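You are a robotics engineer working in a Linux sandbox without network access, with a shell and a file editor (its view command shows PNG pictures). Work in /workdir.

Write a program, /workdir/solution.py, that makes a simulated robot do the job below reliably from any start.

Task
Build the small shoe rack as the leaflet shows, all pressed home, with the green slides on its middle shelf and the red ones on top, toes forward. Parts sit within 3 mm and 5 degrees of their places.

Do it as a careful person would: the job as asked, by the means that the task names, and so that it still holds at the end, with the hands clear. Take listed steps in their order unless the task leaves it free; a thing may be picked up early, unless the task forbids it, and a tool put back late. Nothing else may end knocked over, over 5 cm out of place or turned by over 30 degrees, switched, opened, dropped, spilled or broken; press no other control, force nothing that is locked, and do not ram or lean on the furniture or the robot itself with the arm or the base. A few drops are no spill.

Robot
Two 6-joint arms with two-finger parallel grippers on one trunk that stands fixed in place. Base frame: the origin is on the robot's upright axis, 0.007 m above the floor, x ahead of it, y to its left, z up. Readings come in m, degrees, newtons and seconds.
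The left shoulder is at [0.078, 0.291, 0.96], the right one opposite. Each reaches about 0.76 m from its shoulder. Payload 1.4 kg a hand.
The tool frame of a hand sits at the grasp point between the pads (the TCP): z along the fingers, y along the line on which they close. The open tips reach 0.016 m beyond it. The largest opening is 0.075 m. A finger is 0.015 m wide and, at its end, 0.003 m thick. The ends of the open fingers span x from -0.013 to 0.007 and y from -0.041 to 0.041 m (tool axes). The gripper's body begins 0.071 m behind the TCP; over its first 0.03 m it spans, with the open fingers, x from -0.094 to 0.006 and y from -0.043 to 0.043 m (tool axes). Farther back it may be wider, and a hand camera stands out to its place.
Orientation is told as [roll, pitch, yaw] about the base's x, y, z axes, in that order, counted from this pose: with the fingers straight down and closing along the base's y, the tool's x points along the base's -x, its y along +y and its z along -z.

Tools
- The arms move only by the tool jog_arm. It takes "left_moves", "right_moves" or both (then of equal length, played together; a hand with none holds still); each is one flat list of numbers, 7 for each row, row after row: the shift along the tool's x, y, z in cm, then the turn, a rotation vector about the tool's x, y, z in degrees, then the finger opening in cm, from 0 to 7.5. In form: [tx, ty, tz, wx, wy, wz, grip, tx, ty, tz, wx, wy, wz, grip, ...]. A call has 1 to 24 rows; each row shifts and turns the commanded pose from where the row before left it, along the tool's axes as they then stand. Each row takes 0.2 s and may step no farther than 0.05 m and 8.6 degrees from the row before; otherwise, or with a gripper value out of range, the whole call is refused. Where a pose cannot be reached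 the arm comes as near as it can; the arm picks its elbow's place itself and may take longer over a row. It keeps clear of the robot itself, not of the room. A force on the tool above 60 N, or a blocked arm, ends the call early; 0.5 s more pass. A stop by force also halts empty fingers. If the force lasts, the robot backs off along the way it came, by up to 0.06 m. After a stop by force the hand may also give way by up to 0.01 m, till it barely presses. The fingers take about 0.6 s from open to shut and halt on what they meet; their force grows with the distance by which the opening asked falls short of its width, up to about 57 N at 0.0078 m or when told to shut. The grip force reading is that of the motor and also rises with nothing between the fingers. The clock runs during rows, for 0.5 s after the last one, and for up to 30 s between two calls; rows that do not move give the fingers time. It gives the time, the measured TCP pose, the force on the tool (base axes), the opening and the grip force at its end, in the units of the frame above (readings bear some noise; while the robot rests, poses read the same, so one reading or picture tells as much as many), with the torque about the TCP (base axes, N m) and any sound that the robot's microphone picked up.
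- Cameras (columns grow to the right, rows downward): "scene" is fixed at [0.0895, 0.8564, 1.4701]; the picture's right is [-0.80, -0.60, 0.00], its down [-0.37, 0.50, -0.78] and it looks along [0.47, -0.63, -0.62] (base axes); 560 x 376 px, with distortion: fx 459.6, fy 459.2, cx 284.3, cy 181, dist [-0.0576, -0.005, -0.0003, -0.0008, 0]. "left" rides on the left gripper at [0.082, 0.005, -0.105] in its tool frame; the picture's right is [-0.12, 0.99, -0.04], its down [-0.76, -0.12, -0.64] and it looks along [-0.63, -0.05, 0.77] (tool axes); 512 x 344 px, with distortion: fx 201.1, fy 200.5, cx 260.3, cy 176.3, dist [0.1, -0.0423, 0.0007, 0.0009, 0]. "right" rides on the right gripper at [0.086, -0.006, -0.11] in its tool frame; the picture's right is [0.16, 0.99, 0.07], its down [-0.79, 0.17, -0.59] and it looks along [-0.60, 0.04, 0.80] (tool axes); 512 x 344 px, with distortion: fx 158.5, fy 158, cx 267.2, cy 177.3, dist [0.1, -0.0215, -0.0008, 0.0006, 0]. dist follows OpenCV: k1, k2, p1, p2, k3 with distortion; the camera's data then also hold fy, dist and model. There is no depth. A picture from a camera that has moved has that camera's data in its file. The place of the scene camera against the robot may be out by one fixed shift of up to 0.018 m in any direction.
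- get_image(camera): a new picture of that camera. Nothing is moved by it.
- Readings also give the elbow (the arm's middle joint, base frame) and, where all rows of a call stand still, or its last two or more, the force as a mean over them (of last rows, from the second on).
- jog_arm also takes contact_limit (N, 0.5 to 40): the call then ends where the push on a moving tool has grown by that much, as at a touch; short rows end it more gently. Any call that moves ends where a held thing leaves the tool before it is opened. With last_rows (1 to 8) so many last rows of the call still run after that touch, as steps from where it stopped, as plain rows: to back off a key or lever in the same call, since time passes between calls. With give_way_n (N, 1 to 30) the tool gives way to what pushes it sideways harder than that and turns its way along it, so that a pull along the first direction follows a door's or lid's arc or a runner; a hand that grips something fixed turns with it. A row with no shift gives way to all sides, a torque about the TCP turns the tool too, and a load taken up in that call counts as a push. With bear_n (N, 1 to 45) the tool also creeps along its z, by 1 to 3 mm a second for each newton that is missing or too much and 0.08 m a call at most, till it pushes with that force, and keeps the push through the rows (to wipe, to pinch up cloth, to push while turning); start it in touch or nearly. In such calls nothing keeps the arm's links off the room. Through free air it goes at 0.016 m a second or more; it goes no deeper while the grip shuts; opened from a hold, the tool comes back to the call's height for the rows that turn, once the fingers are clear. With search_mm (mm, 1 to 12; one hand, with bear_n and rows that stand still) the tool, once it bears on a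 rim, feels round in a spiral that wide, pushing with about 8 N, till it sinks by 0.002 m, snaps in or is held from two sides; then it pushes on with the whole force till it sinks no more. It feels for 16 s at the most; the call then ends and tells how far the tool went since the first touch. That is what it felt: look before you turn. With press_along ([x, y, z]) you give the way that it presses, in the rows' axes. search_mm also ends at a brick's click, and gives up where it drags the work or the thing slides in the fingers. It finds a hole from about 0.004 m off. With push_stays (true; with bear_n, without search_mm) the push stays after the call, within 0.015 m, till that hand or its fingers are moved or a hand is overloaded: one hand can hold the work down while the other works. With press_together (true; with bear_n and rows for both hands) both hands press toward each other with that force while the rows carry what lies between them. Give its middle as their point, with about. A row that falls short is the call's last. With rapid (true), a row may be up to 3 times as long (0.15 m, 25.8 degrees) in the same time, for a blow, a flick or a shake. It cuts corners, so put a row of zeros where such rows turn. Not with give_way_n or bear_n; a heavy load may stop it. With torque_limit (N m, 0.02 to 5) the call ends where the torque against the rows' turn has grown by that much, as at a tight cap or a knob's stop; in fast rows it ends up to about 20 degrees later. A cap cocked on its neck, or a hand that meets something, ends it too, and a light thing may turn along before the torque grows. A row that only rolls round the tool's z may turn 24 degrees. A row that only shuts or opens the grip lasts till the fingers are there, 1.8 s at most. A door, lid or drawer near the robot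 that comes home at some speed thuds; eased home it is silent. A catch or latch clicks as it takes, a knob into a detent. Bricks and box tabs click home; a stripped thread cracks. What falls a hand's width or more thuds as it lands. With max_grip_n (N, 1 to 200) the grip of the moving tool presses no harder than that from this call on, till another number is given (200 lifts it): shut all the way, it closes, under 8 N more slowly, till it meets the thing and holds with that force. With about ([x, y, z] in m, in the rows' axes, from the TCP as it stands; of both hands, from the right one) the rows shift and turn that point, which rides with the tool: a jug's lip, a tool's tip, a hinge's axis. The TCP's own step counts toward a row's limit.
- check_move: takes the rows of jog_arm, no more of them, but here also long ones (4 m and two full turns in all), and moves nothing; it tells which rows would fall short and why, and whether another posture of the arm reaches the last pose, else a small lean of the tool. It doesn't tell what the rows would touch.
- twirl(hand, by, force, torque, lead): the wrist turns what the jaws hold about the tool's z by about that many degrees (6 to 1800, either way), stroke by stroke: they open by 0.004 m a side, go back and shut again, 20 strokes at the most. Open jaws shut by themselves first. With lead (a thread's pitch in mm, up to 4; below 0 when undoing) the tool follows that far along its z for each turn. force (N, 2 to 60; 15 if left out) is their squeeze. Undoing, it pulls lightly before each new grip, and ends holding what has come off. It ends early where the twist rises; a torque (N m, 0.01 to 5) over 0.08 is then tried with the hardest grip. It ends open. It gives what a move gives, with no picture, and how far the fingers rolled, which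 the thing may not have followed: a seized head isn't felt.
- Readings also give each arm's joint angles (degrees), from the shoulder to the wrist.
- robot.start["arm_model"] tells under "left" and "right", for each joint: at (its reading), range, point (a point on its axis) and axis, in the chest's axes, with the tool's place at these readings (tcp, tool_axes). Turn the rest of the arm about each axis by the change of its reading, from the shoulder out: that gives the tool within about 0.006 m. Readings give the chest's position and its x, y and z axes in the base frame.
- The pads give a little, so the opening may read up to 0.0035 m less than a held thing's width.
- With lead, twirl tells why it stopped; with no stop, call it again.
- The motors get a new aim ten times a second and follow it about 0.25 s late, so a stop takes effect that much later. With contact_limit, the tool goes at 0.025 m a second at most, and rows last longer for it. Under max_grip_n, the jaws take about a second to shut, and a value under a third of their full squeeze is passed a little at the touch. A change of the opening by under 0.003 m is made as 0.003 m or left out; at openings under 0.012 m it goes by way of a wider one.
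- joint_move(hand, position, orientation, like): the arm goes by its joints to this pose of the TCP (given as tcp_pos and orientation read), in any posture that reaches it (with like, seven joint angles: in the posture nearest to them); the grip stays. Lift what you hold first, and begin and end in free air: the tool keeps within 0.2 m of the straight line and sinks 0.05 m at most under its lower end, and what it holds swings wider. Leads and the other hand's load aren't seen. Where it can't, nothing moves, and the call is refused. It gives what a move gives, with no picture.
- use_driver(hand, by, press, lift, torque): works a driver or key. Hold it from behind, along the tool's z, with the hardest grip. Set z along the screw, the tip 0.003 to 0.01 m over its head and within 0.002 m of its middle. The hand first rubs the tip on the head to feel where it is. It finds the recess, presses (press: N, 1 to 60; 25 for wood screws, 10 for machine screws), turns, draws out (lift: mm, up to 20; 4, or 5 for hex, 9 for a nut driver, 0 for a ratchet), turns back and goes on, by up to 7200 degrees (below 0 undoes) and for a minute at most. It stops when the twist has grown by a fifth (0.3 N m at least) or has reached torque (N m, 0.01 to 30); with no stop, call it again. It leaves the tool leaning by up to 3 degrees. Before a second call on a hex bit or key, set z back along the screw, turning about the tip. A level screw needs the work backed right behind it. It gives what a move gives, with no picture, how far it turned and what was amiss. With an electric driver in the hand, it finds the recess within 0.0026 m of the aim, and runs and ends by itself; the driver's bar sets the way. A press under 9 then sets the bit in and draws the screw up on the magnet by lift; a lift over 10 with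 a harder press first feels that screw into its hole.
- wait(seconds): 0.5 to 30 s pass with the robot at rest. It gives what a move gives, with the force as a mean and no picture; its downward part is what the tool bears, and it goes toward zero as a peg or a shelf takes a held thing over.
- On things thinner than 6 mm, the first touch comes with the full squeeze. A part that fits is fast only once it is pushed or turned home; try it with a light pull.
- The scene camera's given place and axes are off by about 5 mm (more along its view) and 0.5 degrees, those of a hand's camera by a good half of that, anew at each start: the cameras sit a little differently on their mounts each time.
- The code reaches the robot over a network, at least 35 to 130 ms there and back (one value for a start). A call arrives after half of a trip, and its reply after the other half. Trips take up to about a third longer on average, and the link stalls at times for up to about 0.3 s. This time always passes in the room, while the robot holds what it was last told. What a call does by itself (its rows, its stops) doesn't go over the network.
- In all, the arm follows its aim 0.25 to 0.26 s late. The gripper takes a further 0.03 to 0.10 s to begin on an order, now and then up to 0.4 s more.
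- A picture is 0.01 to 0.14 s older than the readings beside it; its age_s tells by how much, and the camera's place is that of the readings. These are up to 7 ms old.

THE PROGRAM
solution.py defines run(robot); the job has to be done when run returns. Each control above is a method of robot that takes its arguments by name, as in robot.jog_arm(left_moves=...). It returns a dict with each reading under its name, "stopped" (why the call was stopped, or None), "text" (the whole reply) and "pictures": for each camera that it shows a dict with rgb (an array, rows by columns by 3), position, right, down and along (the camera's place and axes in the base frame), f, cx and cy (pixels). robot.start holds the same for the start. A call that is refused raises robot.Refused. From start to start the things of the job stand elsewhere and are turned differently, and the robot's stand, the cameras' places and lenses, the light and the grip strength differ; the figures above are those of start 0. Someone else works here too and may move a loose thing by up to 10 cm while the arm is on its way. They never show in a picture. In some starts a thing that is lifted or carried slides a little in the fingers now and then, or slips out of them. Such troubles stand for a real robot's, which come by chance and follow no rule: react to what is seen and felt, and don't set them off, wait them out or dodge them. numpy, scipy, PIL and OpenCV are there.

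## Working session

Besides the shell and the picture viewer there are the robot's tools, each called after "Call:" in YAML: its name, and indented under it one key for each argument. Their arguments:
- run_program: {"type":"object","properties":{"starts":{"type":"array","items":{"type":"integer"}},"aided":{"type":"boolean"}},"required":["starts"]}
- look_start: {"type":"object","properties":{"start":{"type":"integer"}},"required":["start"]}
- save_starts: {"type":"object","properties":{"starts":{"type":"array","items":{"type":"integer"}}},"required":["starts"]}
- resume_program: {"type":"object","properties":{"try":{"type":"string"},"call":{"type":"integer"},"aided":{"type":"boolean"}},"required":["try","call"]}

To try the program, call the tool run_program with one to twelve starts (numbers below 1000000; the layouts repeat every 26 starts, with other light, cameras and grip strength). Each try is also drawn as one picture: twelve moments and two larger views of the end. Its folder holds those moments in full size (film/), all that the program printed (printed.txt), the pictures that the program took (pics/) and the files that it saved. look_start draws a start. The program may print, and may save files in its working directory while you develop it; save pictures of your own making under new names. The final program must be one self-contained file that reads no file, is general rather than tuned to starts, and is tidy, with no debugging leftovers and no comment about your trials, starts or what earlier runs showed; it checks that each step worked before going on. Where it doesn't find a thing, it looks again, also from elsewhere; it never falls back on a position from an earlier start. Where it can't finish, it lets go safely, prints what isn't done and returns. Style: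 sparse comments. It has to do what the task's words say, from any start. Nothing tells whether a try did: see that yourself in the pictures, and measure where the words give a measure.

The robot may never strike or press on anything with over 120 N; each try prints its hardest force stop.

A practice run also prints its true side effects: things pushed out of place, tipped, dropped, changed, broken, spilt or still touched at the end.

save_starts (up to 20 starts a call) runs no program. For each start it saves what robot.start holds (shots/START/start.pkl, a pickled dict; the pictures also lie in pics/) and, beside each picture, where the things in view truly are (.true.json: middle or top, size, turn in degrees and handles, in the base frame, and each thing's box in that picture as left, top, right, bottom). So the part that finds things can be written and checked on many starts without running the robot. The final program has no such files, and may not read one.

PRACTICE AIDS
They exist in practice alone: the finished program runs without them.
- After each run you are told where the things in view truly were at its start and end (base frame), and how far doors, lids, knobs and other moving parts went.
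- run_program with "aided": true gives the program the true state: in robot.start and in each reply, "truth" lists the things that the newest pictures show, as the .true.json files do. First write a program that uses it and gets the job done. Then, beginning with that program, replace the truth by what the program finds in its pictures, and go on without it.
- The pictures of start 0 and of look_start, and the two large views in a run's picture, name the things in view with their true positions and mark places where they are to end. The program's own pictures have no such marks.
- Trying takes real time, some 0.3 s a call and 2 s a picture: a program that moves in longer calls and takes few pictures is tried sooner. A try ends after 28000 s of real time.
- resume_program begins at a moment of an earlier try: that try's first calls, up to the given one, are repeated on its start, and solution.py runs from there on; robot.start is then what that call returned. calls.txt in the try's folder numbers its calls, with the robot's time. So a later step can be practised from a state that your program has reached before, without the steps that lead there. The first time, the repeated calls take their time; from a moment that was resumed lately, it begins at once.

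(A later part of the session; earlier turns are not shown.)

```bash
cd /workdir && cat src/arms.py src/eyes.py
```

```text
# ---------------------------------------------------------------- moving the arms

OPEN = 0.075


class Trouble(Exception):
    """A step didn't go as it should."""


class Arms:
    """Moves the soft, sticky arms so that the hands truly get where they should."""

    STICKING = np.array([0.1, 0.3, 0.15, 0.6, 0.45, 0.4])
    SCATTER = np.array([0.1, 0.15, 0.25, 0.25, 0.2, 0.2])

    def __init__(self, robot, world):
        self.robot, self.world = robot, world
        self.aim = dict(world.q)
        self.opening = {hand: min(world.width[hand], OPEN) for hand in SIDE}
        self.droop = {hand: np.zeros(6) for hand in SIDE}
        self.force = {hand: np.zeros(3) for hand in SIDE}
        self.snaps, self.stopped = 0, None

    def send(self, paths, pressing=False, **options):
        """Runs the hands' aims through lists of joint angles, a row for each, and lets the arms come to rest."""
        longest = max(len(path) for path in paths.values()) + 2
        for first in range(0, longest, 24):
            moves, aims = {}, {}
            for hand, path in paths.items():
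                q = np.asarray(path)[np.minimum(np.arange(first, min(first + 24, longest)), len(path) - 1)]
                T = forward(hand, np.vstack([self.aim[hand], q]))[0]
                steps = untwist(inv(T[:-1]) @ T[1:])
                rows = np.c_[100 * steps[:, :3], np.degrees(steps[:, 3:]), np.full(len(q), 100 * self.opening[hand])]
                moves[hand + "_moves"], aims[hand] = rows.ravel().tolist(), q[-1]
            try:
                reply = self.robot.jog_arm(**moves, **options)
            except self.robot.Refused as refusal:
                raise Trouble(f"a move was refused: {refusal}")
            self.aim.update(aims)
            self.world.read(reply)
            self.force = {hand: np.array(reply[hand + "_contact_force"]) for hand in SIDE}
            self.snaps += sum(line.count("snap") for line in reply["text"].split("\n") if "heard" in line)
            self.stopped = reply["stopped"] or ("out of reach" if "out of reach" in reply["text"] else None)
            if self.stopped:
                self.aim.update({hand: self.world.q[hand] for hand in paths})
                if pressing:
                    return
                raise Trouble(f"a move ended early: {self.stopped}")

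    def paced(self, hand, path, stride):
        """Rows along a path of joint angles, at most stride apart, easing in and out."""
        path = np.vstack([self.aim[hand], path])
        path = np.vstack([np.linspace(a, b, 2 + int(np.abs(b - a).max()))[1:] for a, b in zip(path, path[1:])])
        path = np.vstack([self.aim[hand], path])
        T = forward(hand, path)[0]
        far, turn = gap(T[:-1], T[1:])
        run = np.r_[0, np.cumsum(np.maximum(far / stride, turn / min(8.2, 250 * stride)) + 1e-9)]
        n = int(np.ceil(run[-1] + (1 if run[-1] > 2 else 0)))
        pace = np.r_[0.5, np.ones(n - 2), 0.5] if n > 3 else np.ones(n)
        at = np.cumsum(pace) / pace.sum() * run[-1]
        return np.stack([np.interp(at, run, joint) for joint in path.T], 1)

    def lead(self, hand, change):
        """How far the aims must lie beyond the joints to move them by this change."""
        return self.droop[hand] + self.STICKING * np.clip(change / 0.1, -1, 1)

    def learn(self, hand, change):
        miss = self.aim[hand] - self.world.q[hand] - self.lead(hand, change)
        self.droop[hand] += np.clip(miss, -0.8, 0.8) * 0.5 * (np.abs(change) > 0.3)

    def grip(self, hand, opening, force=200):
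        self.opening[hand] = opening
        self.send({hand: [self.aim[hand]]}, max_grip_n=force)

    def joints(self, hand, goal):
        q, room = self.world.joints_for(hand, goal)
        if np.min(room) < 0:
            raise Trouble("a pose is out of reach")
        return q

    def glide(self, hand, goal, stride=0.015):
        """A straight move."""
        here, q = self.world.hand(hand), self.world.q[hand]
        path = self.joints(hand, blend(here, goal, np.linspace(0, 1, 2 + int(gap(here, goal)[0] / 0.01))[1:]))
        leads = self.lead(hand, np.diff(np.vstack([q, path]), axis=0))
        self.send({hand: self.paced(hand, np.vstack([q + leads[0], path + leads]), stride)})

    def approach(self, hand, goal, back, again=False):
        """Draws back and comes to the goal with each joint running one way, so that the last miss can be taken off."""
        q, off = self.joints(hand, np.array([goal, shift(*back) @ goal]))
        if again:
            aim, way, reached = self.approached
            aim = aim + (q - reached) - 0.4 * np.clip(q - reached, -self.SCATTER, self.SCATTER)
        else:
            way = np.where(q > off, 1, -1)
            aim = q + self.lead(hand, way)
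        swing = np.maximum(2 * self.STICKING + 2 * self.SCATTER - np.abs(q - off), 0)
        self.send({hand: self.paced(hand, [self.world.q[hand] + off - q, aim + off - q - way * swing, aim + off - q, aim], 0.004)})
        self.approached = aim, way, self.world.q[hand]
        self.learn(hand, way)

    def sink(self, hand, depth):
        """Goes on straight down after an approach."""
        here = self.world.hand(hand)
        change = self.joints(hand, shift(z=-depth) @ here) - self.world.q[hand]
        self.send({hand: self.paced(hand, [self.aim[hand] + change], 0.003)})

    def press(self, points, most):
        """Hands bear straight down on their points, harder and harder, till something snaps or an aim leads a joint by most."""
        rest = {hand: self.world.q[hand] for hand in points}
        trim = {hand: np.zeros(6) for hand in points}
        for force in (8, 16, 23, 29, 34, 39, 44):
            paths, spent = {}, []
            for hand, q in rest.items():
                lead = trim[hand] + force * 0.7 ** (len(points) - 1) * yielding(hand, q, points[hand])
                share = min(most / np.abs(lead).max(), 1)
                paths[hand] = self.paced(hand, [np.clip(q + share * lead, JOINT_LOW, JOINT_HIGH)], 0.012)
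                spent.append(share < 1)
            if self.snaps:
                break
            self.send(paths, pressing=True)
            sunk = max((forward(hand, q)[0] - forward(hand, self.world.q[hand])[0])[2, 3] for hand, q in rest.items())
            if all(spent) or self.stopped or sunk > 0.014 + 0.0006 * force:
                break
            for hand, q in rest.items():
                trim[hand][3:] += 0.7 * (q - self.world.q[hand])[3:]
        for pressing in (True, False):
            if pressing or self.stopped:
                self.send({hand: self.paced(hand, [q], 0.025) for hand, q in rest.items()}, pressing)

    def room(self, hand, q, obstacles, width=None):
        """Clearance of the arm and what it holds, at each of a stack of joint angles."""
        world, held = self.world, self.world.held(hand)
        centres, radii = world.balls(hand, q, width)
        load = apply(world.hand(hand, q=q), apply(world.relative(held, hand), held.shape.points * world.size) if held else FINGER_GAP)
        own = length(load[..., None, :] - centres[..., None, UPPER_ARM_BALLS, :]).min((-1, -2)) - 0.05
        centres, radii = np.concatenate([centres, load], -2), np.r_[radii, np.zeros(load.shape[-2])]
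        return np.min([own, clearance(centres, radii, *obstacles[0]), ball_distance(centres, radii, *obstacles[1]) - 0.015], 0)

    def standoff(self, hand, T, least, way=None):
        """The nearest pose, at least so far off T, that has free air round it."""
        world = self.world
        poses = shift(*(np.arange(0, 0.17, 0.01)[:, None] * (way_off(T) if way is None else way)).T) @ T
        q, room = world.joints_for(hand, poses)
        n = max(np.argmax(np.r_[room < 1, True]), 1)
        clear = self.room(hand, q[:n], world.obstacles(hand, [world.held(hand)]), max(self.opening[hand], world.width[hand]))
        return poses[np.argmax(np.minimum(clear, 0.02) + np.minimum(np.arange(n) - 100 * least, 0))]

    def back_off(self, hand, least, way=None):
        self.glide(hand, self.standoff(hand, self.world.hand(hand), least, way))

    def vias(self, hand, start, goal, scatter):
        """Postures strewn round the straight way, mostly above it."""
        rng, n = self.world.rng, int(400 * scatter)
        poses = forward(hand, start + rng.choice([0, 0, 0.3, 0.5, 0.7, 1, 1], (n, 1)) * (goal - start))[0]
        size = rng.uniform(0.1, scatter, (n, 1))
        poses[:, :3, 3] += size * rng.normal([-0.04, 0, 0.07], 0.06, (n, 3))
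        outward = rz(bearing(hand, poses[:, :3, 3]))[..., 1] * rng.normal(-0.1, 0.2, (n, 1))
        poses[:, :3, :3] = rot(size * (outward + rng.normal(0, 0.3, (n, 1)) * UP)) @ poses[:, :3, :3]
        q, room = inverse(hand, poses)
        return q[room > 5]

    def route(self, hand, goal):
        """Corners of a path in joint angles that keeps clear of everything."""
        world, start = self.world, self.world.q[hand]
        obstacles = world.obstacles(hand, [world.held(hand)])
        width = max(world.width[hand], self.opening[hand])
        A, B = forward(hand, np.array([start, goal]))[0]
        ends = self.room(hand, np.array([start, goal]), obstacles, width) - 0.003

        def shortfall(q):
            T = forward(hand, q)[0]
            needed = np.minimum(np.minimum(ends[0] + 0.25 * gap(T, A)[0], ends[1] + 0.25 * gap(T, B)[0]), 0.022)
            return needed - self.room(hand, q, obstacles, width)

        @functools.cache
        def blocked(a, b):
            return shortfall(np.linspace(a, b, 3 + int(np.abs(np.subtract(a, b)).max() / 2.5))).max()

        for scatter, allowed in ((1.6, 0), (4, 0), (4, 0.006), (1.6, 0.012), (4, 0.012)):
            vias = self.vias(hand, start, goal, scatter)
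            nodes = np.vstack([start, goal, vias[shortfall(vias) < allowed][:int(60 * scatter)]])
            far = effort(nodes[:, None] - nodes) + 10 * (1 - np.eye(len(nodes)))
            nodes = [tuple(node) for node in nodes]
            for i, j in zip(*np.unravel_index(np.argsort(far[0][:, None] + far + far[1], None), far.shape)):
                if all(blocked(nodes[a], nodes[b]) <= allowed for a, b in ((0, i), (j, 1), (i, j))):
                    return [nodes[k] for k in dict.fromkeys([0, i, j, 1])]
        raise Trouble("no clear way for the arm")

    def travel(self, hand, goal, check=None):
        """Goes by a clear way. With a check, it does so in legs and ends, telling False, where the check fails."""
        corners = np.array(self.route(hand, self.joints(hand, goal)))
        change = corners[-1] - corners[-2]
        corners[-1] += self.lead(hand, change)
        rows = self.paced(hand, corners[1:], 0.01)
        for leg in np.array_split(rows, 1 + len(rows) // 24 if check else 1):
            self.send({hand: self.paced(hand, leg, 0.035 if check else 0.045)})
            if check and not check():
                return False
        self.learn(hand, change)
        return True


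# ---------------------------------------------------------------- finding things

# Places to look round from (for the left hand, mirrored for the right): x, y, z, heading, tilt.
LOOKOUTS = [(0.36, 0.37, 1.05, -8, 24), (0.40, 0.17, 1.08, -28, 32), (0.33, 0.20, 1.03, 25, 12), (0.50, 0.30, 1.03, -60, 38),
            (0.24, 0.42, 1.02, 0, 2), (0.54, 0.36, 1.05, 10, 36)]


def lookout(hand, n):
    x, y, z, heading, tilt = LOOKOUTS[n]
    return pose(tool_axes(SIDE[hand] * heading, tilt), (x, SIDE[hand] * y, z))


def lying(thing):
    """The ways in which a thing may lie on the work."""
    if thing.shape is TUBE:
        return [pose(ry(90), (-TUBE_LENGTH / 2, 0, TUBE_RADIUS))]
    return [shift(z=SHELF_HEIGHT if thing.shape is SHELF else 0.0)]


class Eyes:
    def __init__(self, robot, world, arms):
        self.robot, self.world, self.arms = robot, world, arms
        self.gauged = {"scene"}

    def view(self, camera):
        return self.world.view(camera, self.robot.get_image(camera=camera)["pictures"][camera])

    def tour(self):
        """Pictures of all cameras, with the free hands at one lookout after another."""
        world, arms = self.world, self.arms
        for n in range(len(LOOKOUTS)):
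            for hand in SIDE:
                q = world.joints_for(hand, lookout(hand, n))[0]
                if not world.held(hand) and arms.room(hand, q, world.obstacles(hand), OPEN) > 0.04:
                    arms.opening[hand] = OPEN
                    with contextlib.suppress(Trouble):
                        arms.travel(hand, lookout(hand, n))
            yield [self.view(camera) for camera in ("scene", *SIDE)]

    def survey(self):
        """Finds all things and, from the shelves' patterns, the errors of arms and cameras."""
        world = self.world
        colours = {camera: {} for camera in world.lens}

        def scan(view):
            for shelf in set(world.shelves) & self.scan(view):
                colours[view.camera][shelf] = np.median(colour_of(view, shelf, shelf.fit), 0)

        for hand in SIDE:
            world.see_fingers(world.lens[hand])
            world.mask_hand(world.lens[hand])
        scan(world.lens["scene"])
        for n, views in enumerate(self.tour()):
            for view in views:
                scan(view)
            compared = [seen for seen in colours.values() if len(seen) == 3]
            if n >= 2 and compared and len(world.known()) == len(world.things) and all(colours[hand] for hand in SIDE):
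                break
        else:
            missing = {thing.name for thing in world.things if not thing.placed()}
            raise Trouble("not found: " + (", ".join(missing) or "a clear view of the shelves"))
        tone = {shelf: sum(seen[shelf] for seen in compared) for shelf in world.shelves}
        blue = min(tone, key=lambda shelf: tone[shelf] @ [1, -1])
        world.shelves = [blue] + sorted(set(tone) - {blue}, key=lambda shelf: tone[shelf] @ [1, 0.5])
        for shelf, colour in zip(world.shelves, ("blue", "cream", "pink")):
            shelf.name, shelf.colour = colour + " shelf", colour
        world.mark_out()

    def review(self):
        """Looks round till every thing has been seen again, where it was or elsewhere."""
        world, seen = self.world, set()
        for thing in world.known():
            if thing.root() is thing:
                world.stir(thing, 3, 2)
        for views in self.tour():
            for view in views:
                seen |= self.scan(view, seen | {thing.root() for thing in seen})
            if all(thing in seen or thing.done or thing.parent in (*SIDE, world.block) for thing in world.things):
                return

    def scan(self, view, sure=()):
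        """The things that a picture shows; those that aren't where they were are looked for all over it."""
        world, seen = self.world, set()
        fits = {shelf: shelf.placed() and world.match(view, shelf) for shelf in world.shelves}
        for shelf in sorted((s for s in fits if fits[s]), key=lambda s: -fits[s].count * fits[s].share ** 4):
            if world.locate(view, shelf):
                seen.add(shelf)
                self.gauged.add(view.camera)
        if view.camera not in self.gauged and any(shelf.placed() for shelf in world.shelves):
            return seen
        for thing in world.things:
            if thing in seen or thing.shape is TUBE and (thing.done or thing.parent is world.block):
                continue
            found = world.locate(view, thing) if thing.placed() else False
            if found is False and thing.parent not in SIDE and not thing.done and thing not in sure:
                found = world.search(view, thing, lying(thing))
            if found:
                seen.add(thing)
        return seen

    def look(self, cameras, things):
        """Takes new pictures and returns the things that they show, even if these have shifted a little."""
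        world, seen, denied = self.world, set(), set()
        views = [self.view(camera) for camera in cameras]
        for thing in world.known():
            if thing.root() is thing:
                world.stir(thing, 0.3, 0.3 if thing.parent in SIDE else 0.15)
        anchors = [shelf for shelf in world.shelves if shelf.parent not in SIDE]
        for group in (anchors, [thing for thing in things if thing not in anchors]):
            for view, thing in itertools.product(views, group):
                found = world.locate(view, thing) if thing.placed() else None
                if found:
                    seen |= {thing, thing.root()}
                elif found is False:
                    denied.add((view, thing))
        for thing in things:
            doubted = any((view, thing) in denied for view in views)
            if doubted and (thing.root() not in seen or thing.parent in SIDE or thing.shape is SLIDE):
                if self.follow(thing, sorted(views, key=lambda view: (view, thing) not in denied)):
                    seen |= {thing, thing.root()}
        return seen

    def follow(self, thing, views):
        """Looks ever farther round a thing's place, and keeps the place on which the pictures agree best."""
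        world, root = self.world, thing.root()
        before = world.snapshot(root)
        best = 0, before
        for n, (mm, deg) in enumerate([(0, 0), (3, 2), (8, 8)] + [(10, 20)] * (thing.parent in SIDE)):
            world.stir(root, mm, deg)
            fits = [world.locate(view, thing) and thing.fit for view in views]
            merit = 0.85 ** n * sum(fit.share ** 4 for fit in fits if fit)
            if merit > best[0]:
                best = merit, world.snapshot(root)
            world.restore(root, before)
            if False not in fits:
                break
        world.restore(root, best[1])
        return best[0] > 0

    def confirm(self, cameras, things):
        missing = {thing.root() if thing.parent is self.world.block else thing for thing in things} - self.look(cameras, things)
        if missing:
            raise Trouble(f"the {missing.pop().name} isn't seen where it should be")

    def sight(self, camera, poses, things, focus):
        """Information on how two things stand to each other that a camera would get from each of the poses."""
        world, lens, doubt = self.world, self.world.lens[camera], 0
        for thing in things:
            own = thing.shape.marks
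            P = apply(world.place(thing), own * world.size)
            ray = P - poses[:, None, :3, 3]
            eyes = np.repeat(poses[:, :3, 3], len(P), 0)
            shown = lens.shows(apply(inv(poses), P))[1]
            shown &= ~hidden(eyes, eyes + ray.reshape(-1, 3), *world.screens(camera, [thing])).reshape(shown.shape)
            weight = shown * (lens.f[0] / np.maximum(length(ray), 0.15) / 0.2) ** 2 / len(P)
            if thing.shape is SHELF:
                weight *= np.clip(-3 * unit(ray)[..., 2] - 0.5, 0.02, 1) ** 2
            weight *= np.clip(5 * shown.mean(1, keepdims=True) - 1.5, 0, 1)
            across = np.eye(3) - unit(ray)[..., None] * unit(ray)[..., None, :]
            J = point_motion(P - focus)
            doubt = doubt + inv(np.einsum("pia,np,npij,pjb->nab", J, weight, across, J, optimize=True) + np.diag(spread(30, 3) ** -2))
        return inv(doubt)

    def vantage(self, hand, things, spots):
        """A pose from which this hand's camera best helps the others to see how two things meet at the spots."""
        world, focus, n = self.world, spots.mean(0), 4000
        heading, tilt, roll, far = world.rng.uniform([-150, 15, -70, 0.13], [150, 100, 70, 0.45], (n, 4)).T
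        axes = tool_axes(heading, tilt) @ rz(roll + 90)
        cameras = pose(axes @ rot(world.rng.normal([0.1, 0, 0], [0.25, 0.35, 0], (n, 3))), focus - far[:, None] * axes[..., 2])
        poses = cameras @ inv(world.on_hand(hand))
        q, room = world.joints_for(hand, poses)
        keep = np.flatnonzero(room > 8)
        keep = keep[self.arms.room(hand, q[keep], world.obstacles(hand), OPEN) > 0.035][:300]
        if not len(keep):
            return None
        info = self.sight(hand, cameras[keep], things, focus)
        for camera in ("scene", OTHER[hand]):
            info += 0.3 * self.sight(camera, world.camera(camera)[None], things, focus)
        J = point_motion(spots - focus) * [[1], [1], [0.5]]
        error = np.sqrt(np.einsum("pia,nab,pib->n", J, inv(info), J) / len(spots))
        return poses[keep[np.argmin(error * (1 + length(q[keep] - world.q[hand]) / 600))]]
```

```bash
cd /workdir && cat src/plan.py src/devhooks.py
```

```text
# ---------------------------------------------------------------- choosing grips and places

NEVER, NARROW = 1000.0, 0.005
SAME = {TUBE: np.array([flip @ pose(rz(a)) for flip in (np.eye(4), pose(rx(180), TUBE_LENGTH * UP)) for a in range(0, 360, 15)]),
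        SHELF: pose(rz([0, 180])), SLIDE: np.eye(4)[None]}


class Grip:
    """A hand's pose in a thing, the opening to come with, the width that it holds, and its drawback."""

    def __init__(self, T, opening, width, cost):
        self.T, self.opening, self.width, self.cost = T, opening, width, cost


def grips_for(shape, s):
    if shape is TUBE:
        return [Grip(pose(tool_axes(0, tilt), (TUBE_LENGTH * s - 0.016) * UP) @ shift(z=-short), 0.04, 2 * TUBE_RADIUS * s,
                     400 * short + (tilt < 0)) for tilt in range(-90, 91, 6) for short in (0, 0.008)]
    if shape is SLIDE:
        strap = [Grip(pose(tool_axes(heading, tilt), np.array([0.017 + way * back, 0, 0.024]) * s), OPEN, SLIDE_WIDTH * s,
                      abs(tilt - 15) / 40 + 60 * back)
                 for heading, way in ((0, -1), (180, 1)) for tilt in (-20, 0, 15, 25, *range(33, 75, 4)) for back in (0, 0.012)]
        aslant = [Grip(pose(rx(lean) @ tool_axes(heading, tilt), (x * s, 0, 0.029)), OPEN, SLIDE_WIDTH * s, 6 + abs(lean) / 3)
                  for heading, x in ((0, 0.011), (180, 0.023)) for tilt in (0, 15, 30, 38, 46) for lean in (-16, -8, 8, 16)]
        heel = [Grip(pose(tool_axes(0, tilt), (x * s, 0, 0.005)) @ shift(*-FINGERTIP), OPEN, 0.047 * s, 12)
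                for x in (-0.02, -0.036) for tilt in range(20, 50, 5)]
        return strap + aslant + heel
    rim = [Grip(pose(tool_axes(heading, tilt), (0, RIM_AT * s, 0)), 0.026, 0.0134 * s, abs(tilt - 15) / 40)
           for heading in (0, 180) for tilt in range(-18, 55, 3)]
    edge = [Grip(pose(tool_axes(heading, 90) @ rz(roll), np.array([x, 0.002 - SHELF_HALF[1], -SKIRT / 2]) * s), 0.04, SKIRT * s,
                 1 + abs(heading - 90) / 60 + 15 * abs(x))
            for heading in range(45, 136, 15) for roll in (-90, 90) for x in (-0.05, 0, 0.05)]
    rib = [Grip(pose(tool_axes(heading, tilt), (SLOT_PITCH[0] / 2 * s, heading / 90 * (tilt - 21) * 0.00018, -0.009)) @ shift(-0.0015, 0, -0.016),
                0.03, 0.008 * s, 12 + abs(tilt - 21) / 40) for heading in (-90, 90) for tilt in range(0, 55, 3)]
    return rim + edge + rib


def way_off(T):
    """The way that a hand leaves a grip: up, or backwards if one finger is under the other."""
    return np.where(np.abs(T[..., 2, 1:2]) < 0.7, UP, -T[..., :3, 2])


def backed(T, distance):
    return pose(T[..., :3, :3], T[..., :3, 3] + np.asarray(distance)[..., None] * way_off(T))


class Planner:
    def __init__(self, world):
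        self.world = world

    def grips(self, thing, hand):
        """The grips at which the hand's body stays off the thing itself."""
        s = self.world.size
        body = hand_balls(OPEN, self.world.mount[hand][:3, 3])[FINGER_BALLS:]
        grips = grips_for(thing.shape, s)
        centres = apply(np.array([grip.T for grip in grips]), body[:, :3])
        room = np.min([box_distance(centres, box * s) for box in thing.shape.boxes], 0) - body[:, 3]
        return [grip for grip, free in zip(grips, room.min(1)) if free > 0.006]

    def rate(self, hand, poses, opening, skip=(), bearing_on=None):
        """Cost of each hand pose, by the room for the joints and round the arm, there and on the way in."""
        world, flat = self.world, poses.reshape(-1, 4, 4)
        cost, live = np.zeros(len(flat)), np.flatnonzero(inverse(hand, flat)[1] > -20)
        boxes = world.boxes(skip)
        for distance in (0, 0.04):
            if not len(live):
                break
            q, room = world.joints_for(hand, backed(flat[live], distance))
            if bearing_on is not None and not distance:
                give = yielding(hand, q, apply(flat[live], bearing_on[None])[:, 0])
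                cost[live] += 3 * length(give[:, 3:])
                room = np.minimum(room, 10 + joint_room(q + 45 * give))
            live, q, room = live[room > 4], q[room > 4], room[room > 4]
            centres, radii = world.balls(hand, q, opening)
            radii[:FINGER_BALLS] -= 0.006
            clear = clearance(centres, radii, *boxes, world.floor)
            cost[live] += 8 / np.minimum(room, 30) + 0.012 / np.clip(clear, 0.001, 0.025) + (q[:, 0] / 70) ** 4
            live = live[clear > 0.006]
        result = np.full(len(flat), NEVER)
        result[live] = cost[live]
        return result.reshape(poses.shape[:-2])

    def rate_grips(self, hand, thing, places, grips, pressing=False):
        """Costs by place, grip and way round."""
        turns = scaled(SAME[thing.shape], self.world.size)
        poses = places[..., None, None, :, :] @ turns @ np.array([grip.T for grip in grips])[:, None]
        bearing_on = np.zeros(3) if pressing and thing.shape is TUBE else None
        cost = self.rate(hand, poses, max(grip.width for grip in grips) + NARROW, [thing], bearing_on)
        return cost + np.array([grip.cost / 2 for grip in grips])[:, None]

    def turned(self, thing, grip, way):
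        return Grip(scaled(SAME[thing.shape][way], self.world.size) @ grip.T, grip.opening, grip.width, grip.cost)

    def pick(self, things, goal):
        """The hand, thing and grip that get to the goal with the least trouble."""
        options = []
        grips = {hand: self.grips(things[0], hand) for hand in SIDE}
        ahead = {hand: self.rate_grips(hand, things[0], goal, grips[hand], True).min(1) for hand in SIDE}
        if things[0].shape is SLIDE:
            ahead = self.relay(things[0], goal)[0]
        if things[0].shape is SHELF:
            edge = {hand: min(cost for cost, grip in zip(ahead[hand], grips[hand]) if abs(grip.T[2, 1]) > 0.7) for hand in SIDE}
            ahead = {hand: np.minimum(ahead[hand], [4 + edge[OTHER[hand]] + 6 * grip.cost for grip in grips[hand]]) for hand in SIDE}
        for hand, (rank, thing) in itertools.product(SIDE, enumerate(thing for thing in things if thing.placed())):
            cost = self.rate_grips(hand, thing, self.world.place(thing), grips[hand]) + np.minimum(ahead[hand], 30)[:, None]
            g, way = np.unravel_index(cost.argmin(), cost.shape)
            options.append((cost.min() + 0.6 * (rank // 2), hand, thing, self.turned(thing, grips[hand][g], way)))
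        best = min(options, key=lambda option: option[0], default=[NEVER])
        if best[0] >= NEVER:
            raise Trouble(f"no hand can take the {things[0].name}")
        return best[1:]

    def present_grip(self, hand):
        world = self.world
        return Grip(inv(world.relative(world.held(hand), hand)), world.width[hand] + 0.012, world.width[hand], 0)

    def delivery(self, hand, goal):
        """The way round in which the hand can bring what it holds to the goal, or None."""
        thing = self.world.held(hand)
        cost = self.rate_grips(hand, thing, goal, [self.present_grip(hand)], True)[0]
        return SAME[thing.shape][cost.argmin()] if cost.min() < NEVER else None

    def push_options(self, hand, thing, point):
        """Ways for a hand's shut fingers to bear down on a point: cost, pose in the thing, spot of the hand, its arm's balls."""
        world, options = self.world, []
        ways = [(FINGERTIP, range(0, 88 if thing.shape is SHELF else 43, 3))]
        ways += [(np.array([FINGER_FRONT, 0, z]), [90]) for z in (-0.04, -0.025, -0.01) if thing.shape is TUBE]
        for spot, tilts in ways:
            poses = pose(tool_axes(*combinations(range(-120, 121, 3), tilts)), point) @ shift(*-spot)
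            cost = self.rate(hand, shift(z=0.006) @ poses, 0, bearing_on=spot)
            options += [(c, T, spot) for c, T in zip(cost, poses) if c < NEVER]
        return [(cost, inv(world.place(thing)) @ T, spot, world.balls(hand, world.joints_for(hand, T)[0], 0))
                for cost, T, spot in sorted(options, key=lambda option: option[0])[:60]]

    def pushes(self, thing, points):
        """For each of one or two points (the left one first) a hand, its pose in the thing and the spot that bears."""
        choices = []
        for hands in itertools.combinations(SIDE, len(points)):
            options = [[(hand, *option) for option in self.push_options(hand, thing, point)] for hand, point in zip(hands, points)]
            choices += itertools.product(*options)
        for choice in sorted(choices, key=lambda choice: sum(option[1] for option in choice)):
            if len(choice) == 1 or ball_distance(*choice[0][4], *choice[1][4]) > 0.04:
                return [(hand, T, spot) for hand, _, T, spot, _ in choice]
        raise Trouble(f"no hand can press the {thing.name}")

    def opening(self, hand, thing, grip):
        """The widest opening at which the fingers keep off the things around."""
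        world = self.world
        q = world.joints_for(hand, world.place(thing) @ grip.T)[0]
        for opening in np.linspace(grip.opening, grip.width + NARROW, 6):
            centres, radii = world.balls(hand, q, opening)
            if clearance(centres[:FINGER_BALLS], radii[:FINGER_BALLS], *world.boxes([thing]), 0) > 0.002:
                break
        return opening

    def onward(self, hand, thing, places, goal, count):
        """The best grips for the goal, and the costs of taking the thing on to it from each of the places."""
        grips = self.grips(thing, hand)
        there = self.rate_grips(hand, thing, goal, grips, True).min(1)
        best = np.argsort(there)[:np.clip((there < NEVER).sum(), 1, count)]
        grips = [grips[g] for g in best]
        return grips, self.rate_grips(hand, thing, places, grips) + there[best, None]

    def free(self, thing, places, margin, skip=()):
        points = apply(places, thing.shape.points * self.world.size)
        return clearance(points, 0, *self.world.boxes([thing, *skip]), 0) > margin

    def meeting(self, giver, goal):
        """Where in the air one hand holds a shelf out, and the grip with which the other takes it."""
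        world, taker = self.world, OTHER[giver]
        thing, held = world.held(giver), self.present_grip(giver)
        x, y, z, yaw = world.rng.uniform([0.22, -0.4, world.floor + 0.14, -180], [0.6, 0.4, world.floor + 0.42, 180], (60000, 4)).T
        places = shift(x, y, z) @ pose(rz(yaw))
        places = places[(inverse(giver, places @ held.T)[1] > 10) & (apply(places, CORNERS)[..., 0].min(1) > ROBOT_BOX[1, 0])]
        places = places[self.free(thing, places, 0.03)][:500]
        grips, cost = self.onward(taker, thing, places, goal, 70)
        cost += (self.rate(giver, places @ held.T, held.opening, [thing]) + ~self.free(thing, places, 0.05))[:, None, None]
        balls = {hand: hand_balls(0.04, world.mount[hand][:3, 3]) for hand in SIDE}
        poses = SAME[SHELF] @ np.array([grip.T for grip in grips])[:, None]
        apart = ball_distance(apply(poses, balls[taker][:, :3]), balls[taker][:, 3], apply(held.T, balls[giver][:, :3]), balls[giver][:, 3])
        cost += NEVER * (apart < 0.03) + 0.2 / np.clip(apart, 0.03, 0.06)
        for k, g, way in zip(*np.unravel_index(np.argsort(cost, None)[:(cost < NEVER).sum()], cost.shape)):
            theirs = world.balls(giver, world.joints_for(giver, backed(places[k] @ held.T, [0, 0.04]))[0], 0.04)
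            ours = world.balls(taker, world.joints_for(taker, backed(places[k] @ poses[g, way], [0, 0.05]))[0], 0.04)
            if ball_distance(*ours, theirs[0].reshape(-1, 3), np.tile(theirs[1], 2)).min() > 0.03:
                return places[k], self.turned(thing, grips[g], way)
        raise Trouble("the hands can't meet")

    def stations(self, thing):
        """Free places to put a thing down: on the work, on the block or on a shelf."""
        world, n = self.world, 1500
        hull = cv2.convexHull(np.float32(world.ground))
        spots = world.rng.uniform(world.ground.min(0), world.ground.max(0), (n, 2))
        spots = [[*spot, world.floor] for spot in spots if cv2.pointPolygonTest(hull, tuple(spot), False) > 0]
        for support in world.shelves[1:] + [world.block]:
            covered = any(tube.done and tube.parent is support for tube in world.tubes)
            if thing.shape is SLIDE and support.placed() and not covered:
                top = support.shape.boxes[0, 1] * world.size
                spots += list(apply(world.place(support), top * world.rng.uniform([-0.7, -0.4, 1], [0.7, 0.4, 1], (n // 15, 3))))
        places = pose(rz(world.rng.uniform(0, 360, len(spots))), spots) @ scaled(lying(thing)[0], world.size)
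        return places[self.free(thing, shift(z=0.01) @ places, 0.008)]

    def relay(self, thing, goal):
        """Costs of getting to the goal, by way of places to grip anew: for each hand's grips, and for those places."""
        places, direct, here = self.stations(thing), {}, {}
        for hand in SIDE:
            grips = self.grips(thing, hand)
            direct[hand] = self.rate_grips(hand, thing, goal, grips, True).min(-1)
            here[hand] = self.rate_grips(hand, thing, places, grips).min(-1)
        ahead = direct
        for _ in range(3):
            onward = 2 + np.min([(here[hand] + ahead[hand]).min(1) for hand in SIDE], 0)
            ahead = {hand: np.minimum(direct[hand], (here[hand] + onward[:, None]).min(0, initial=NEVER)) for hand in SIDE}
        return ahead, places, onward

    def station(self, hand, goal=None):
        """Where to put down what the hand holds; with a goal, on the way there."""
        thing = self.world.held(hand)
        places, onward = (self.stations(thing), 0) if goal is None else self.relay(thing, goal)[1:]
        held = self.present_grip(hand)
        cost = onward + self.rate(hand, places @ held.T, held.opening, [thing])
        if not (cost < NEVER).any():
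            raise Trouble(f"no place to put the {thing.name} down")
        return places[cost.argmin()]


# ---- dev only
import sys, pickle, time, traceback, copy
np.set_printoptions(precision=4, suppress=True, linewidth=200)
LOG = dict(t=0.0, n=0, truth=[], views=[], calls=[], moves=[])
def log(*a):
    if a[0] != '  view': flush()
    print('[%5.0f #%d]' % (LOG['t'], len(LOG['calls'])), *a, file=open('log.txt', 'a'))
def mm(v): return (np.asarray(v) * 1000).round(1)
def pd(T): d = untwist(T); return '%s %s' % (mm(d[:3]), np.degrees(d[3:]).round(2))
class Spy:
    def __init__(s, r): s.r = r; s.start = r.start; s.Refused = r.Refused; LOG['truth'] = r.start.get('truth') or []; 
    def jog_arm(s, **k):
        r = s.r.jog_arm(**k); LOG['t'] = r['time']
        ex = [l for l in r['text'].split('\n') if not l.startswith(('left_', 'right_', 'time', 'chest', 'stops so', 'stopped')) and 'joints allow' not in l]
        if ex or r['stopped']: log('ROBOT', r['stopped'], ex)
        LOG['calls'].append({a: b for a, b in r.items() if a not in ('pictures', 'truth', 'text')})
        return r
    def get_image(s, **k):
        r = s.r.get_image(**k); LOG['truth'] = r.get('truth') or []; LOG['calls'].append(k); return r
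def state(w):
    ix = lambda p: w.things.index(p) if isinstance(p, Thing) else p
    return dict(x=w.x.copy(), P=w.P.copy(), q=dict(w.q), width=dict(w.width), fences=list(w.fences), ground=getattr(w, 'ground', None), shelves=[ix(t) for t in w.shelves],
                things=[(t.name, t.colour, ix(t.parent), t.T, t.done) for t in w.things])
def flush():
    for v in LOG['views']:
        im = cv2.resize(v.rgb, None, fx=2, fy=2, interpolation=cv2.INTER_CUBIC)
        for ok, f in v.drawn:
            for u, m in zip(f.uv, f.met): cv2.circle(im, tuple(int(a) for a in u * 2 + 1), 1, ((0, 255, 0) if ok else (255, 255, 0)) if m else (255, 0, 0), -1)
        cv2.imwrite('o%03d.jpg' % v.n, (im if v.camera == 'scene' else im[::-1, ::-1])[..., ::-1])
        log('  view', v.n, v.camera, ' '.join(v.notes))
    LOG['views'] = []
def hook():
    ov, om, ol, os_, osend = World.view, World.match, World.locate, World.search, Arms.send
    def view(w, camera, picture):
        any(u.notes for u in LOG['views']) and flush(); v = ov(w, camera, picture); LOG['n'] += 1; v.n = LOG['n']; v.drawn = []; v.notes = []; LOG['views'].append(v)
        pickle.dump(dict(cam=camera, pic=picture, state=state(w), truth=LOG['truth'], t=LOG['t'], call=len(LOG['calls'])), open('v%03d.pkl' % v.n, 'wb'))
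        return v
    def match(w, v, t): w.last = om(w, v, t); return w.last
    def locate(w, v, t, *a, **k):
        r = ol(w, v, t, *a, **k); f = w.last
        if f and hasattr(v, 'notes'):
            v.notes.append('%s%s%d(%d,%.2f,%.1f)' % ('' if r else '!', t.name[:2] if 'block' not in t.name else 'BL', w.things.index(t), f.count, f.share, getattr(f, 'surprise', 0)))
            if f.count: v.drawn.append((r, f))
        return r
    def search(w, v, t, *a, **k):
        r = os_(w, v, t, *a, **k)
        if hasattr(v, 'notes'):
            v.notes.append('S:%s%d=%s' % (t.name[:2], w.things.index(t), r and '%d,%.2f' % (t.fit.count, t.fit.share)))
            if r: v.drawn.append((r, t.fit))
        return r
    def send(a, paths, *r, **k):
        flush(); a0, q0 = dict(a.aim), dict(a.world.q)
        try: osend(a, paths, *r, **k)
        finally: LOG['moves'] += [(h, sys._getframe(1).f_code.co_name, a0[h], q0[h], a.aim[h], a.world.q[h], np.array(p), a.force[h], LOG['t']) for h, p in paths.items()]
    World.view, World.match, World.locate, World.search, Arms.send = view, match, locate, search, send
def compare(w, truth):
    out = []
    for t in w.known():
        T = w.place(t); c = apply(T, t.shape.middle * w.size)
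        o = [u for u in truth if t.name in u['name'] and ('block' in t.name) == ('block' in u['name'])]
        if o and t.shape is not TUBE:
            u = min(o, key=lambda u: length(c - u['centre']))
            out.append('%s %s %.1f' % (t.name[:3], mm(c - u['centre']).round(0), wrap(yaw_of(T) - u['yaw'], 360 if t.shape is SLIDE else 180)))
    return ' | '.join(out)

def set_state(w, d):
    th = lambda p: w.things[p] if isinstance(p, int) else p
    w.x, w.P, w.q, w.width, w.fences, w.ground = d['x'].copy(), d['P'].copy(), dict(d['q']), dict(d['width']), list(d['fences']), d['ground']
    w.shelves = [th(i) for i in d['shelves']]
    for t, (t.name, t.colour, p, t.T, t.done) in zip(w.things, d['things']): t.parent = th(p)
def checkpoint(job, name):
    a = job.arms; log('CHECKPOINT', name)
    pickle.dump(dict(state=state(job.world), arms={k: v for k, v in vars(a).items() if k not in ('robot', 'world')}, start={k: v for k, v in a.robot.start.items() if k != 'truth'}, call=len(LOG['calls'])), open('c%s.pkl' % name, 'wb'))
def dev_job(robot):
    hook(); robot = Spy(robot)
    if 'RESUME' not in globals():
        job = Job(robot); job.eyes.survey(); flush()
        if robot.start.get('truth'): log(compare(job.world, robot.start['truth']), job.world.size)
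        return job
    import base64, zlib
    c = pickle.loads(zlib.decompress(base64.b64decode(RESUME))); robot.start = c['start']; LOG['calls'] = [None] * c['call']
    job = Job(robot)
    for h in SIDE: job.world.mask_hand(job.world.lens[h])
    set_state(job.world, c['state']); vars(job.arms).update(c['arms'])
    return job
def trace(cls, *names):
    def wrap_(f, n):
        def g(s, *a, **k):
            flush(); log('>', n, *[x if isinstance(x, str) else '%s%d' % (x.name, s.world.things.index(x)) if isinstance(x, Thing) else 'tilt %.0f' % (180 - tilt_of(x.T)) if isinstance(x, Grip) else '' for x in a])
            return f(s, *a, **k)
        return g
    for n in names: setattr(cls, n, wrap_(getattr(cls, n), n))
def finish():
    flush(); pickle.dump(LOG['calls'], open('calls.pkl', 'wb')); pickle.dump(LOG['moves'], open('moves.pkl', 'wb')); print('t %.0f cpu %.0f calls %d' % (LOG['t'], time.process_time(), len(LOG['calls'])))
```

View /workdir/runs/029_start42/film.png

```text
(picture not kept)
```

```bash
cd /workdir && grep -v "  view" runs/029_start42/log.txt | grep -v "slip\|CHECKPOINT" | cut -c1-200 | head -150
```

```text
[   26 #15] blu [ 7.  3. -5.] 0.4 | pin [ 8.  2. -5.] 0.3 | cre [ 6.  2. -5.] 0.2 | tub [  7.   3. -12.] -0.6 | gre [ 5.  3. -5.] 0.4 | gre [ 8.  2. -6.] 0.3 | red [ 6.  3. -6.] -0.5 | red [ 8.  2. -6
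[   26 #15] STEP 0 a tube on the blue shelf
[   30 #16] > take left tube14 tilt 36
[   40 #25] grip miss [ 0.3 -1.4  0.7] [-0.28 -0.31  0.42]
[   42 #26] width 0.0139 0.015063245538145108
[   48 #31] > watch right  
[   57 #39] seen [-3. -1.  6.] [-0.9 -0.9  1.4]
[   61 #42] seen [-1.9 -0.1  2.8] [ 0.5 -1.3  1.1]
[   64 #45] seen [1.8 0.9 2.5] [-0.3  0.1  1.4]
[   68 #48] seen [-0.2 -1.   3.9] [0.2 0.8 0.5]
[   72 #51] seen [ 0.4 -0.5  3.2] [-0.8  0.3  0.3]
[   72 #51] sink
[   74 #54] seen [-0.1  0.5 -5.4] [0.  0.3 0. ]
[   74 #54] sink
[   76 #57] seen [ 0.3  0.1 -9.2] [-0.4 -0.5  3.6]
[   79 #58] ROBOT None ['heard: snap']
[   81 #60] > release left
[   85 #62] STEP 1 a tube on the blue shelf
[   89 #63] > take right tube13 tilt 18
[   97 #72] grip miss [ 1.3 -2.4  1. ] [0.06 0.33 0.2 ]
[  100 #74] width 0.0138 0.01500593484770759
[  108 #79] > watch left  
[  118 #87] seen [ 0.1 -0.4  3.3] [4.1 2.  0.5]
[  118 #87] sink
[  120 #90] seen [ 1.  -0.2 -2.7] [3.2 0.7 0.6]
[  120 #90] sink
[  122 #93] seen [ 3.2  0.5 -5.6] [-2.  -1.5 -0.2]
[  133 #101] > release right
[  144 #105] push right 21.671514350867653 [0.003 0.    0.016]
[  148 #108] TROUBLE the tube isn't seen where it should be
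[  148 #108] > recover
[  149 #109] > release right
[  171 #122] > take right tube15 tilt 18
[  179 #131] grip miss [ 0.2 -0.1  0.4] [-0.17  0.05 -0.18]
[  181 #132] width 0.0136 0.01502238987382697
[  187 #137] > watch left  
[  198 #145] seen [ 0.4 -0.6  7.8] [1.6 1.4 0.5]
[  198 #145] sink
[  200 #148] seen [-0.8 -1.2 -5.6] [ 2.   1.9 -0.2]
[  200 #148] sink
[  202 #151] seen [-0.6 -1.1 -8.4] [ 0.6 -0.3 -1. ]
[  206 #153] ROBOT None ['heard: snap']
[  208 #155] > release right
[  211 #157] STEP 2 a tube on the blue shelf
[  215 #158] > take left tube12 tilt 12
[  222 #167] grip miss [ 0.3 -1.2  2. ] [-0.13  0.29  0.24]
[  226 #169] width 0.0138 0.015020547581848646
[  230 #172] > watch right  
[  238 #180] seen [ 1.2 -1.1  4.7] [-0.9  0.4  0.6]
[  242 #183] seen [-1.1 -0.2  1.1] [1.6 0.  0.9]
[  245 #186] seen [-0.2 -0.7  3. ] [-0.7  0.   1.1]
[  245 #186] sink
[  248 #189] seen [ 0.3 -0.9 -4.1] [ 0.4 -1.1  0.5]
[  248 #189] sink
[  249 #192] seen [ -0.3  -0.9 -10.3] [-0.7 -0.8  0.4]
[  253 #194] ROBOT None ['heard: snap']
[  255 #196] > release left
[  258 #198] STEP 3 a tube on the blue shelf
[  262 #199] > take right tube11 tilt 12
[  269 #208] grip miss [-0.2 -0.7  2. ] [ 0.15  0.12 -0.04]
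[  272 #210] width 0.0138 0.01503408185683507
[  280 #215] > watch left  
[  292 #224] seen [4.8 1.8 5.2] [ 0.5 -0.2  0.7]
[  296 #227] seen [-0.4 -0.1  4.3] [-0.6 -0.5  0.9]
[  296 #227] sink
[  298 #230] seen [-0.1  0.1 -5.7] [ 0.1 -0.4  0.7]
[  304 #234] ROBOT None ['heard: snap']
[  306 #236] > release right
[  310 #238] STEP 4 the cream shelf
[  312 #239] > take left cream shelf2 tilt 12
[  323 #248] grip miss [1.5 0.2 0.8] [-0.05  0.67  0.28]
[  325 #249] width 0.0116 0.012592083052674527
[  340 #260] > watch right  
[  349 #268] seen [-1.   1.   3.7] [-0.9  1.   3.3] [-1.   1.   4.7] [-0.8  1.   4.2] [ 3.3 -1.3  0.3]
[  352 #271] seen [0.9 0.2 2. ] [1.1 0.1 1.5] [0.9 0.1 2. ] [1.  0.  1.6] [ 3.4 -0.8 -0.4]
[  355 #274] seen [ 0.2 -0.1  4.7] [-0.2 -0.1  3.9] [0.2 0.  4.7] [-0.2  0.1  4. ] [ 4.1 -2.9  0. ]
[  355 #274] sink
[  357 #277] seen [ 0.3  0.  -5.5] [-0.7  0.2 -6. ] [ 0.4  0.5 -5.6] [-0.6  0.6 -6.2] [ 2.6 -2.2  0.4]
[  357 #277] sink
[  359 #280] seen [ 0.1 -0.3 -7.9] [-0.9 -0.1 -8.4] [ 0.2  0.2 -8. ] [-0.8  0.3 -8.5] [ 3.5 -1.9 -0.8]
[  359 #280] > release left
[  369 #284] push left 30.57118743962255 [0.003 0.    0.016]
[  384 #294] push miss [-0.6  1.3 -0.3] [ 0.14 -0.26  0.09]
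[  385 #295] push right 18.79720933008599 [0.003 0.    0.016]
[  396 #303] push miss [-0.2  0.4  0.7] [ 0.02  0.11 -0.04]
[  400 #305] ROBOT None ['heard: snap']
[  405 #309] STEP 5 a green slide
[  410 #310] > take left green slide4 tilt 33
[  418 #319] grip miss [ 1.8 -0.9  0.7] [-0.    0.46  0.34]
[  423 #321] width 0.0376 0.0526129909536483
[  431 #326] > watch right  
[  440 #334] seen [-1.1  0.4  4.8] [-1.1  0.   4.9] [ 1.1 -1.2  0.6]
[  444 #337] seen [-0.9  0.3  3.4] [-0.9  0.3  3.6] [ 0.3 -0.9 -0.1]
[  444 #337] sink
[  445 #340] seen [-0.4  0.1  0. ] [-0.4  0.   0.1] [-1.8  0.6  0.5]
[  445 #340] > release left cream shelf2
[  449 #345] slide off [-1.3  0.8 -0.2] [-0.17 -0.02 -1.53]
[  449 #345] STEP 6 a green slide
[  456 #346] > take right green slide5 tilt 25
[  464 #355] grip miss [-2.6 -0.6  2.5] [ 0.08 -0.59 -0.51]
[  469 #357] width 0.0394 0.05257984145244058
[  477 #362] > watch left  
[  487 #370] seen [2.4 1.3 7.6] [2.4 1.  7.3] [1.4 0.8 0.5]
[  491 #373] seen [ 0.8 -0.6  3.2] [ 0.8 -0.6  3.4] [1.9 1.2 0. ]
[  491 #373] sink
[  493 #376] seen [ 0.1 -0.8 -0.1] [ 0.1 -1.   0. ] [1.8 1.7 3.3]
[  493 #376] > release right cream shelf2
[  497 #381] slide off [ 0.3  0.9 -0.2] [0.01 0.13 0.79]
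[  497 #381] STEP 7 a tube on the cream shelf
[  503 #382] > take right tube10 tilt 24
[  512 #391] grip miss [0.7 0.3 1.7] [-0.33  0.43 -0.09]
[  514 #392] width 0.0141 0.015028214093910822
[  520 #397] > watch left  
[  530 #405] seen [-1.6  0.2  6.4] [2.4 1.  0.6]
[  533 #408] seen [1.9 0.6 2.4] [3.4 1.2 1.3]
[  536 #411] seen [-1.2 -0.3  4.3] [2.  0.5 0.4]
[  539 #414] seen [-0.7 -0.7  4. ] [3.1 0.6 0.9]
[  539 #414] sink
[  542 #417] seen [ 0.6  0.3 -0.2] [1.6 0.1 7.2]
[  542 #417] sink
[  543 #420] seen [ 1.   0.4 -0.4] [ 0.7  1.  12.7]
[  551 #428] seen [-0.4 -0.   5.3] [2.3 1.2 0.4]
[  551 #428] sink
[  553 #431] seen [ 0.5 -0.4 -4.5] [1.5 1.4 0.8]
[  553 #431] sink
[  555 #434] seen [ 0.9 -0.5 -9.7] [1.8 0.8 1. ]
[  558 #435] ROBOT None ['heard: snap']
[  560 #437] > release right
[  563 #439] STEP 8 a tube on the cream shelf
[  566 #440] > take left tube9 tilt 30
[  574 #449] grip miss [-0.6 -0.7  0. ] [-0.17 -0.1  -0.06]
[  576 #450] width 0.0139 0.015034212358561687
[  584 #455] > watch right  
[  592 #463] seen [-1.6 -1.2  7.7] [ 3.  -1.4  1.1]
[  596 #466] seen [-1.1 -0.8  0.9] [ 2.9 -0.7  0.9]
[  599 #469] seen [-0.6 -0.1  3.1] [ 1.2 -1.6  0.6]
[  599 #469] sink
[  601 #472] seen [ 0.5 -0.5 -2.4] [ 1.5 -1.   0.1]
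[  601 #472] sink
[  603 #475] seen [  1.1  -0.2 -10. ] [1.4 0.1 3.2]
[  606 #476] ROBOT None ['heard: snap']
[  608 #478] > release left
[  611 #480] STEP 9 a tube on the cream shelf
[  615 #481] > take right tube8 tilt 36
[  623 #490] grip miss [1.3 1.2 1. ] [-0.08  0.38 -0.07]
[  625 #491] width 0.0138 0.015035805332618779
[  631 #496] > watch left  
[  640 #504] seen [-1.8  2.8  5.7] [2.1 1.1 2.5]
[  643 #507] seen [-0.2 -0.2  3.4] [2.8 0.5 1.7]
[  643 #507] sink
```

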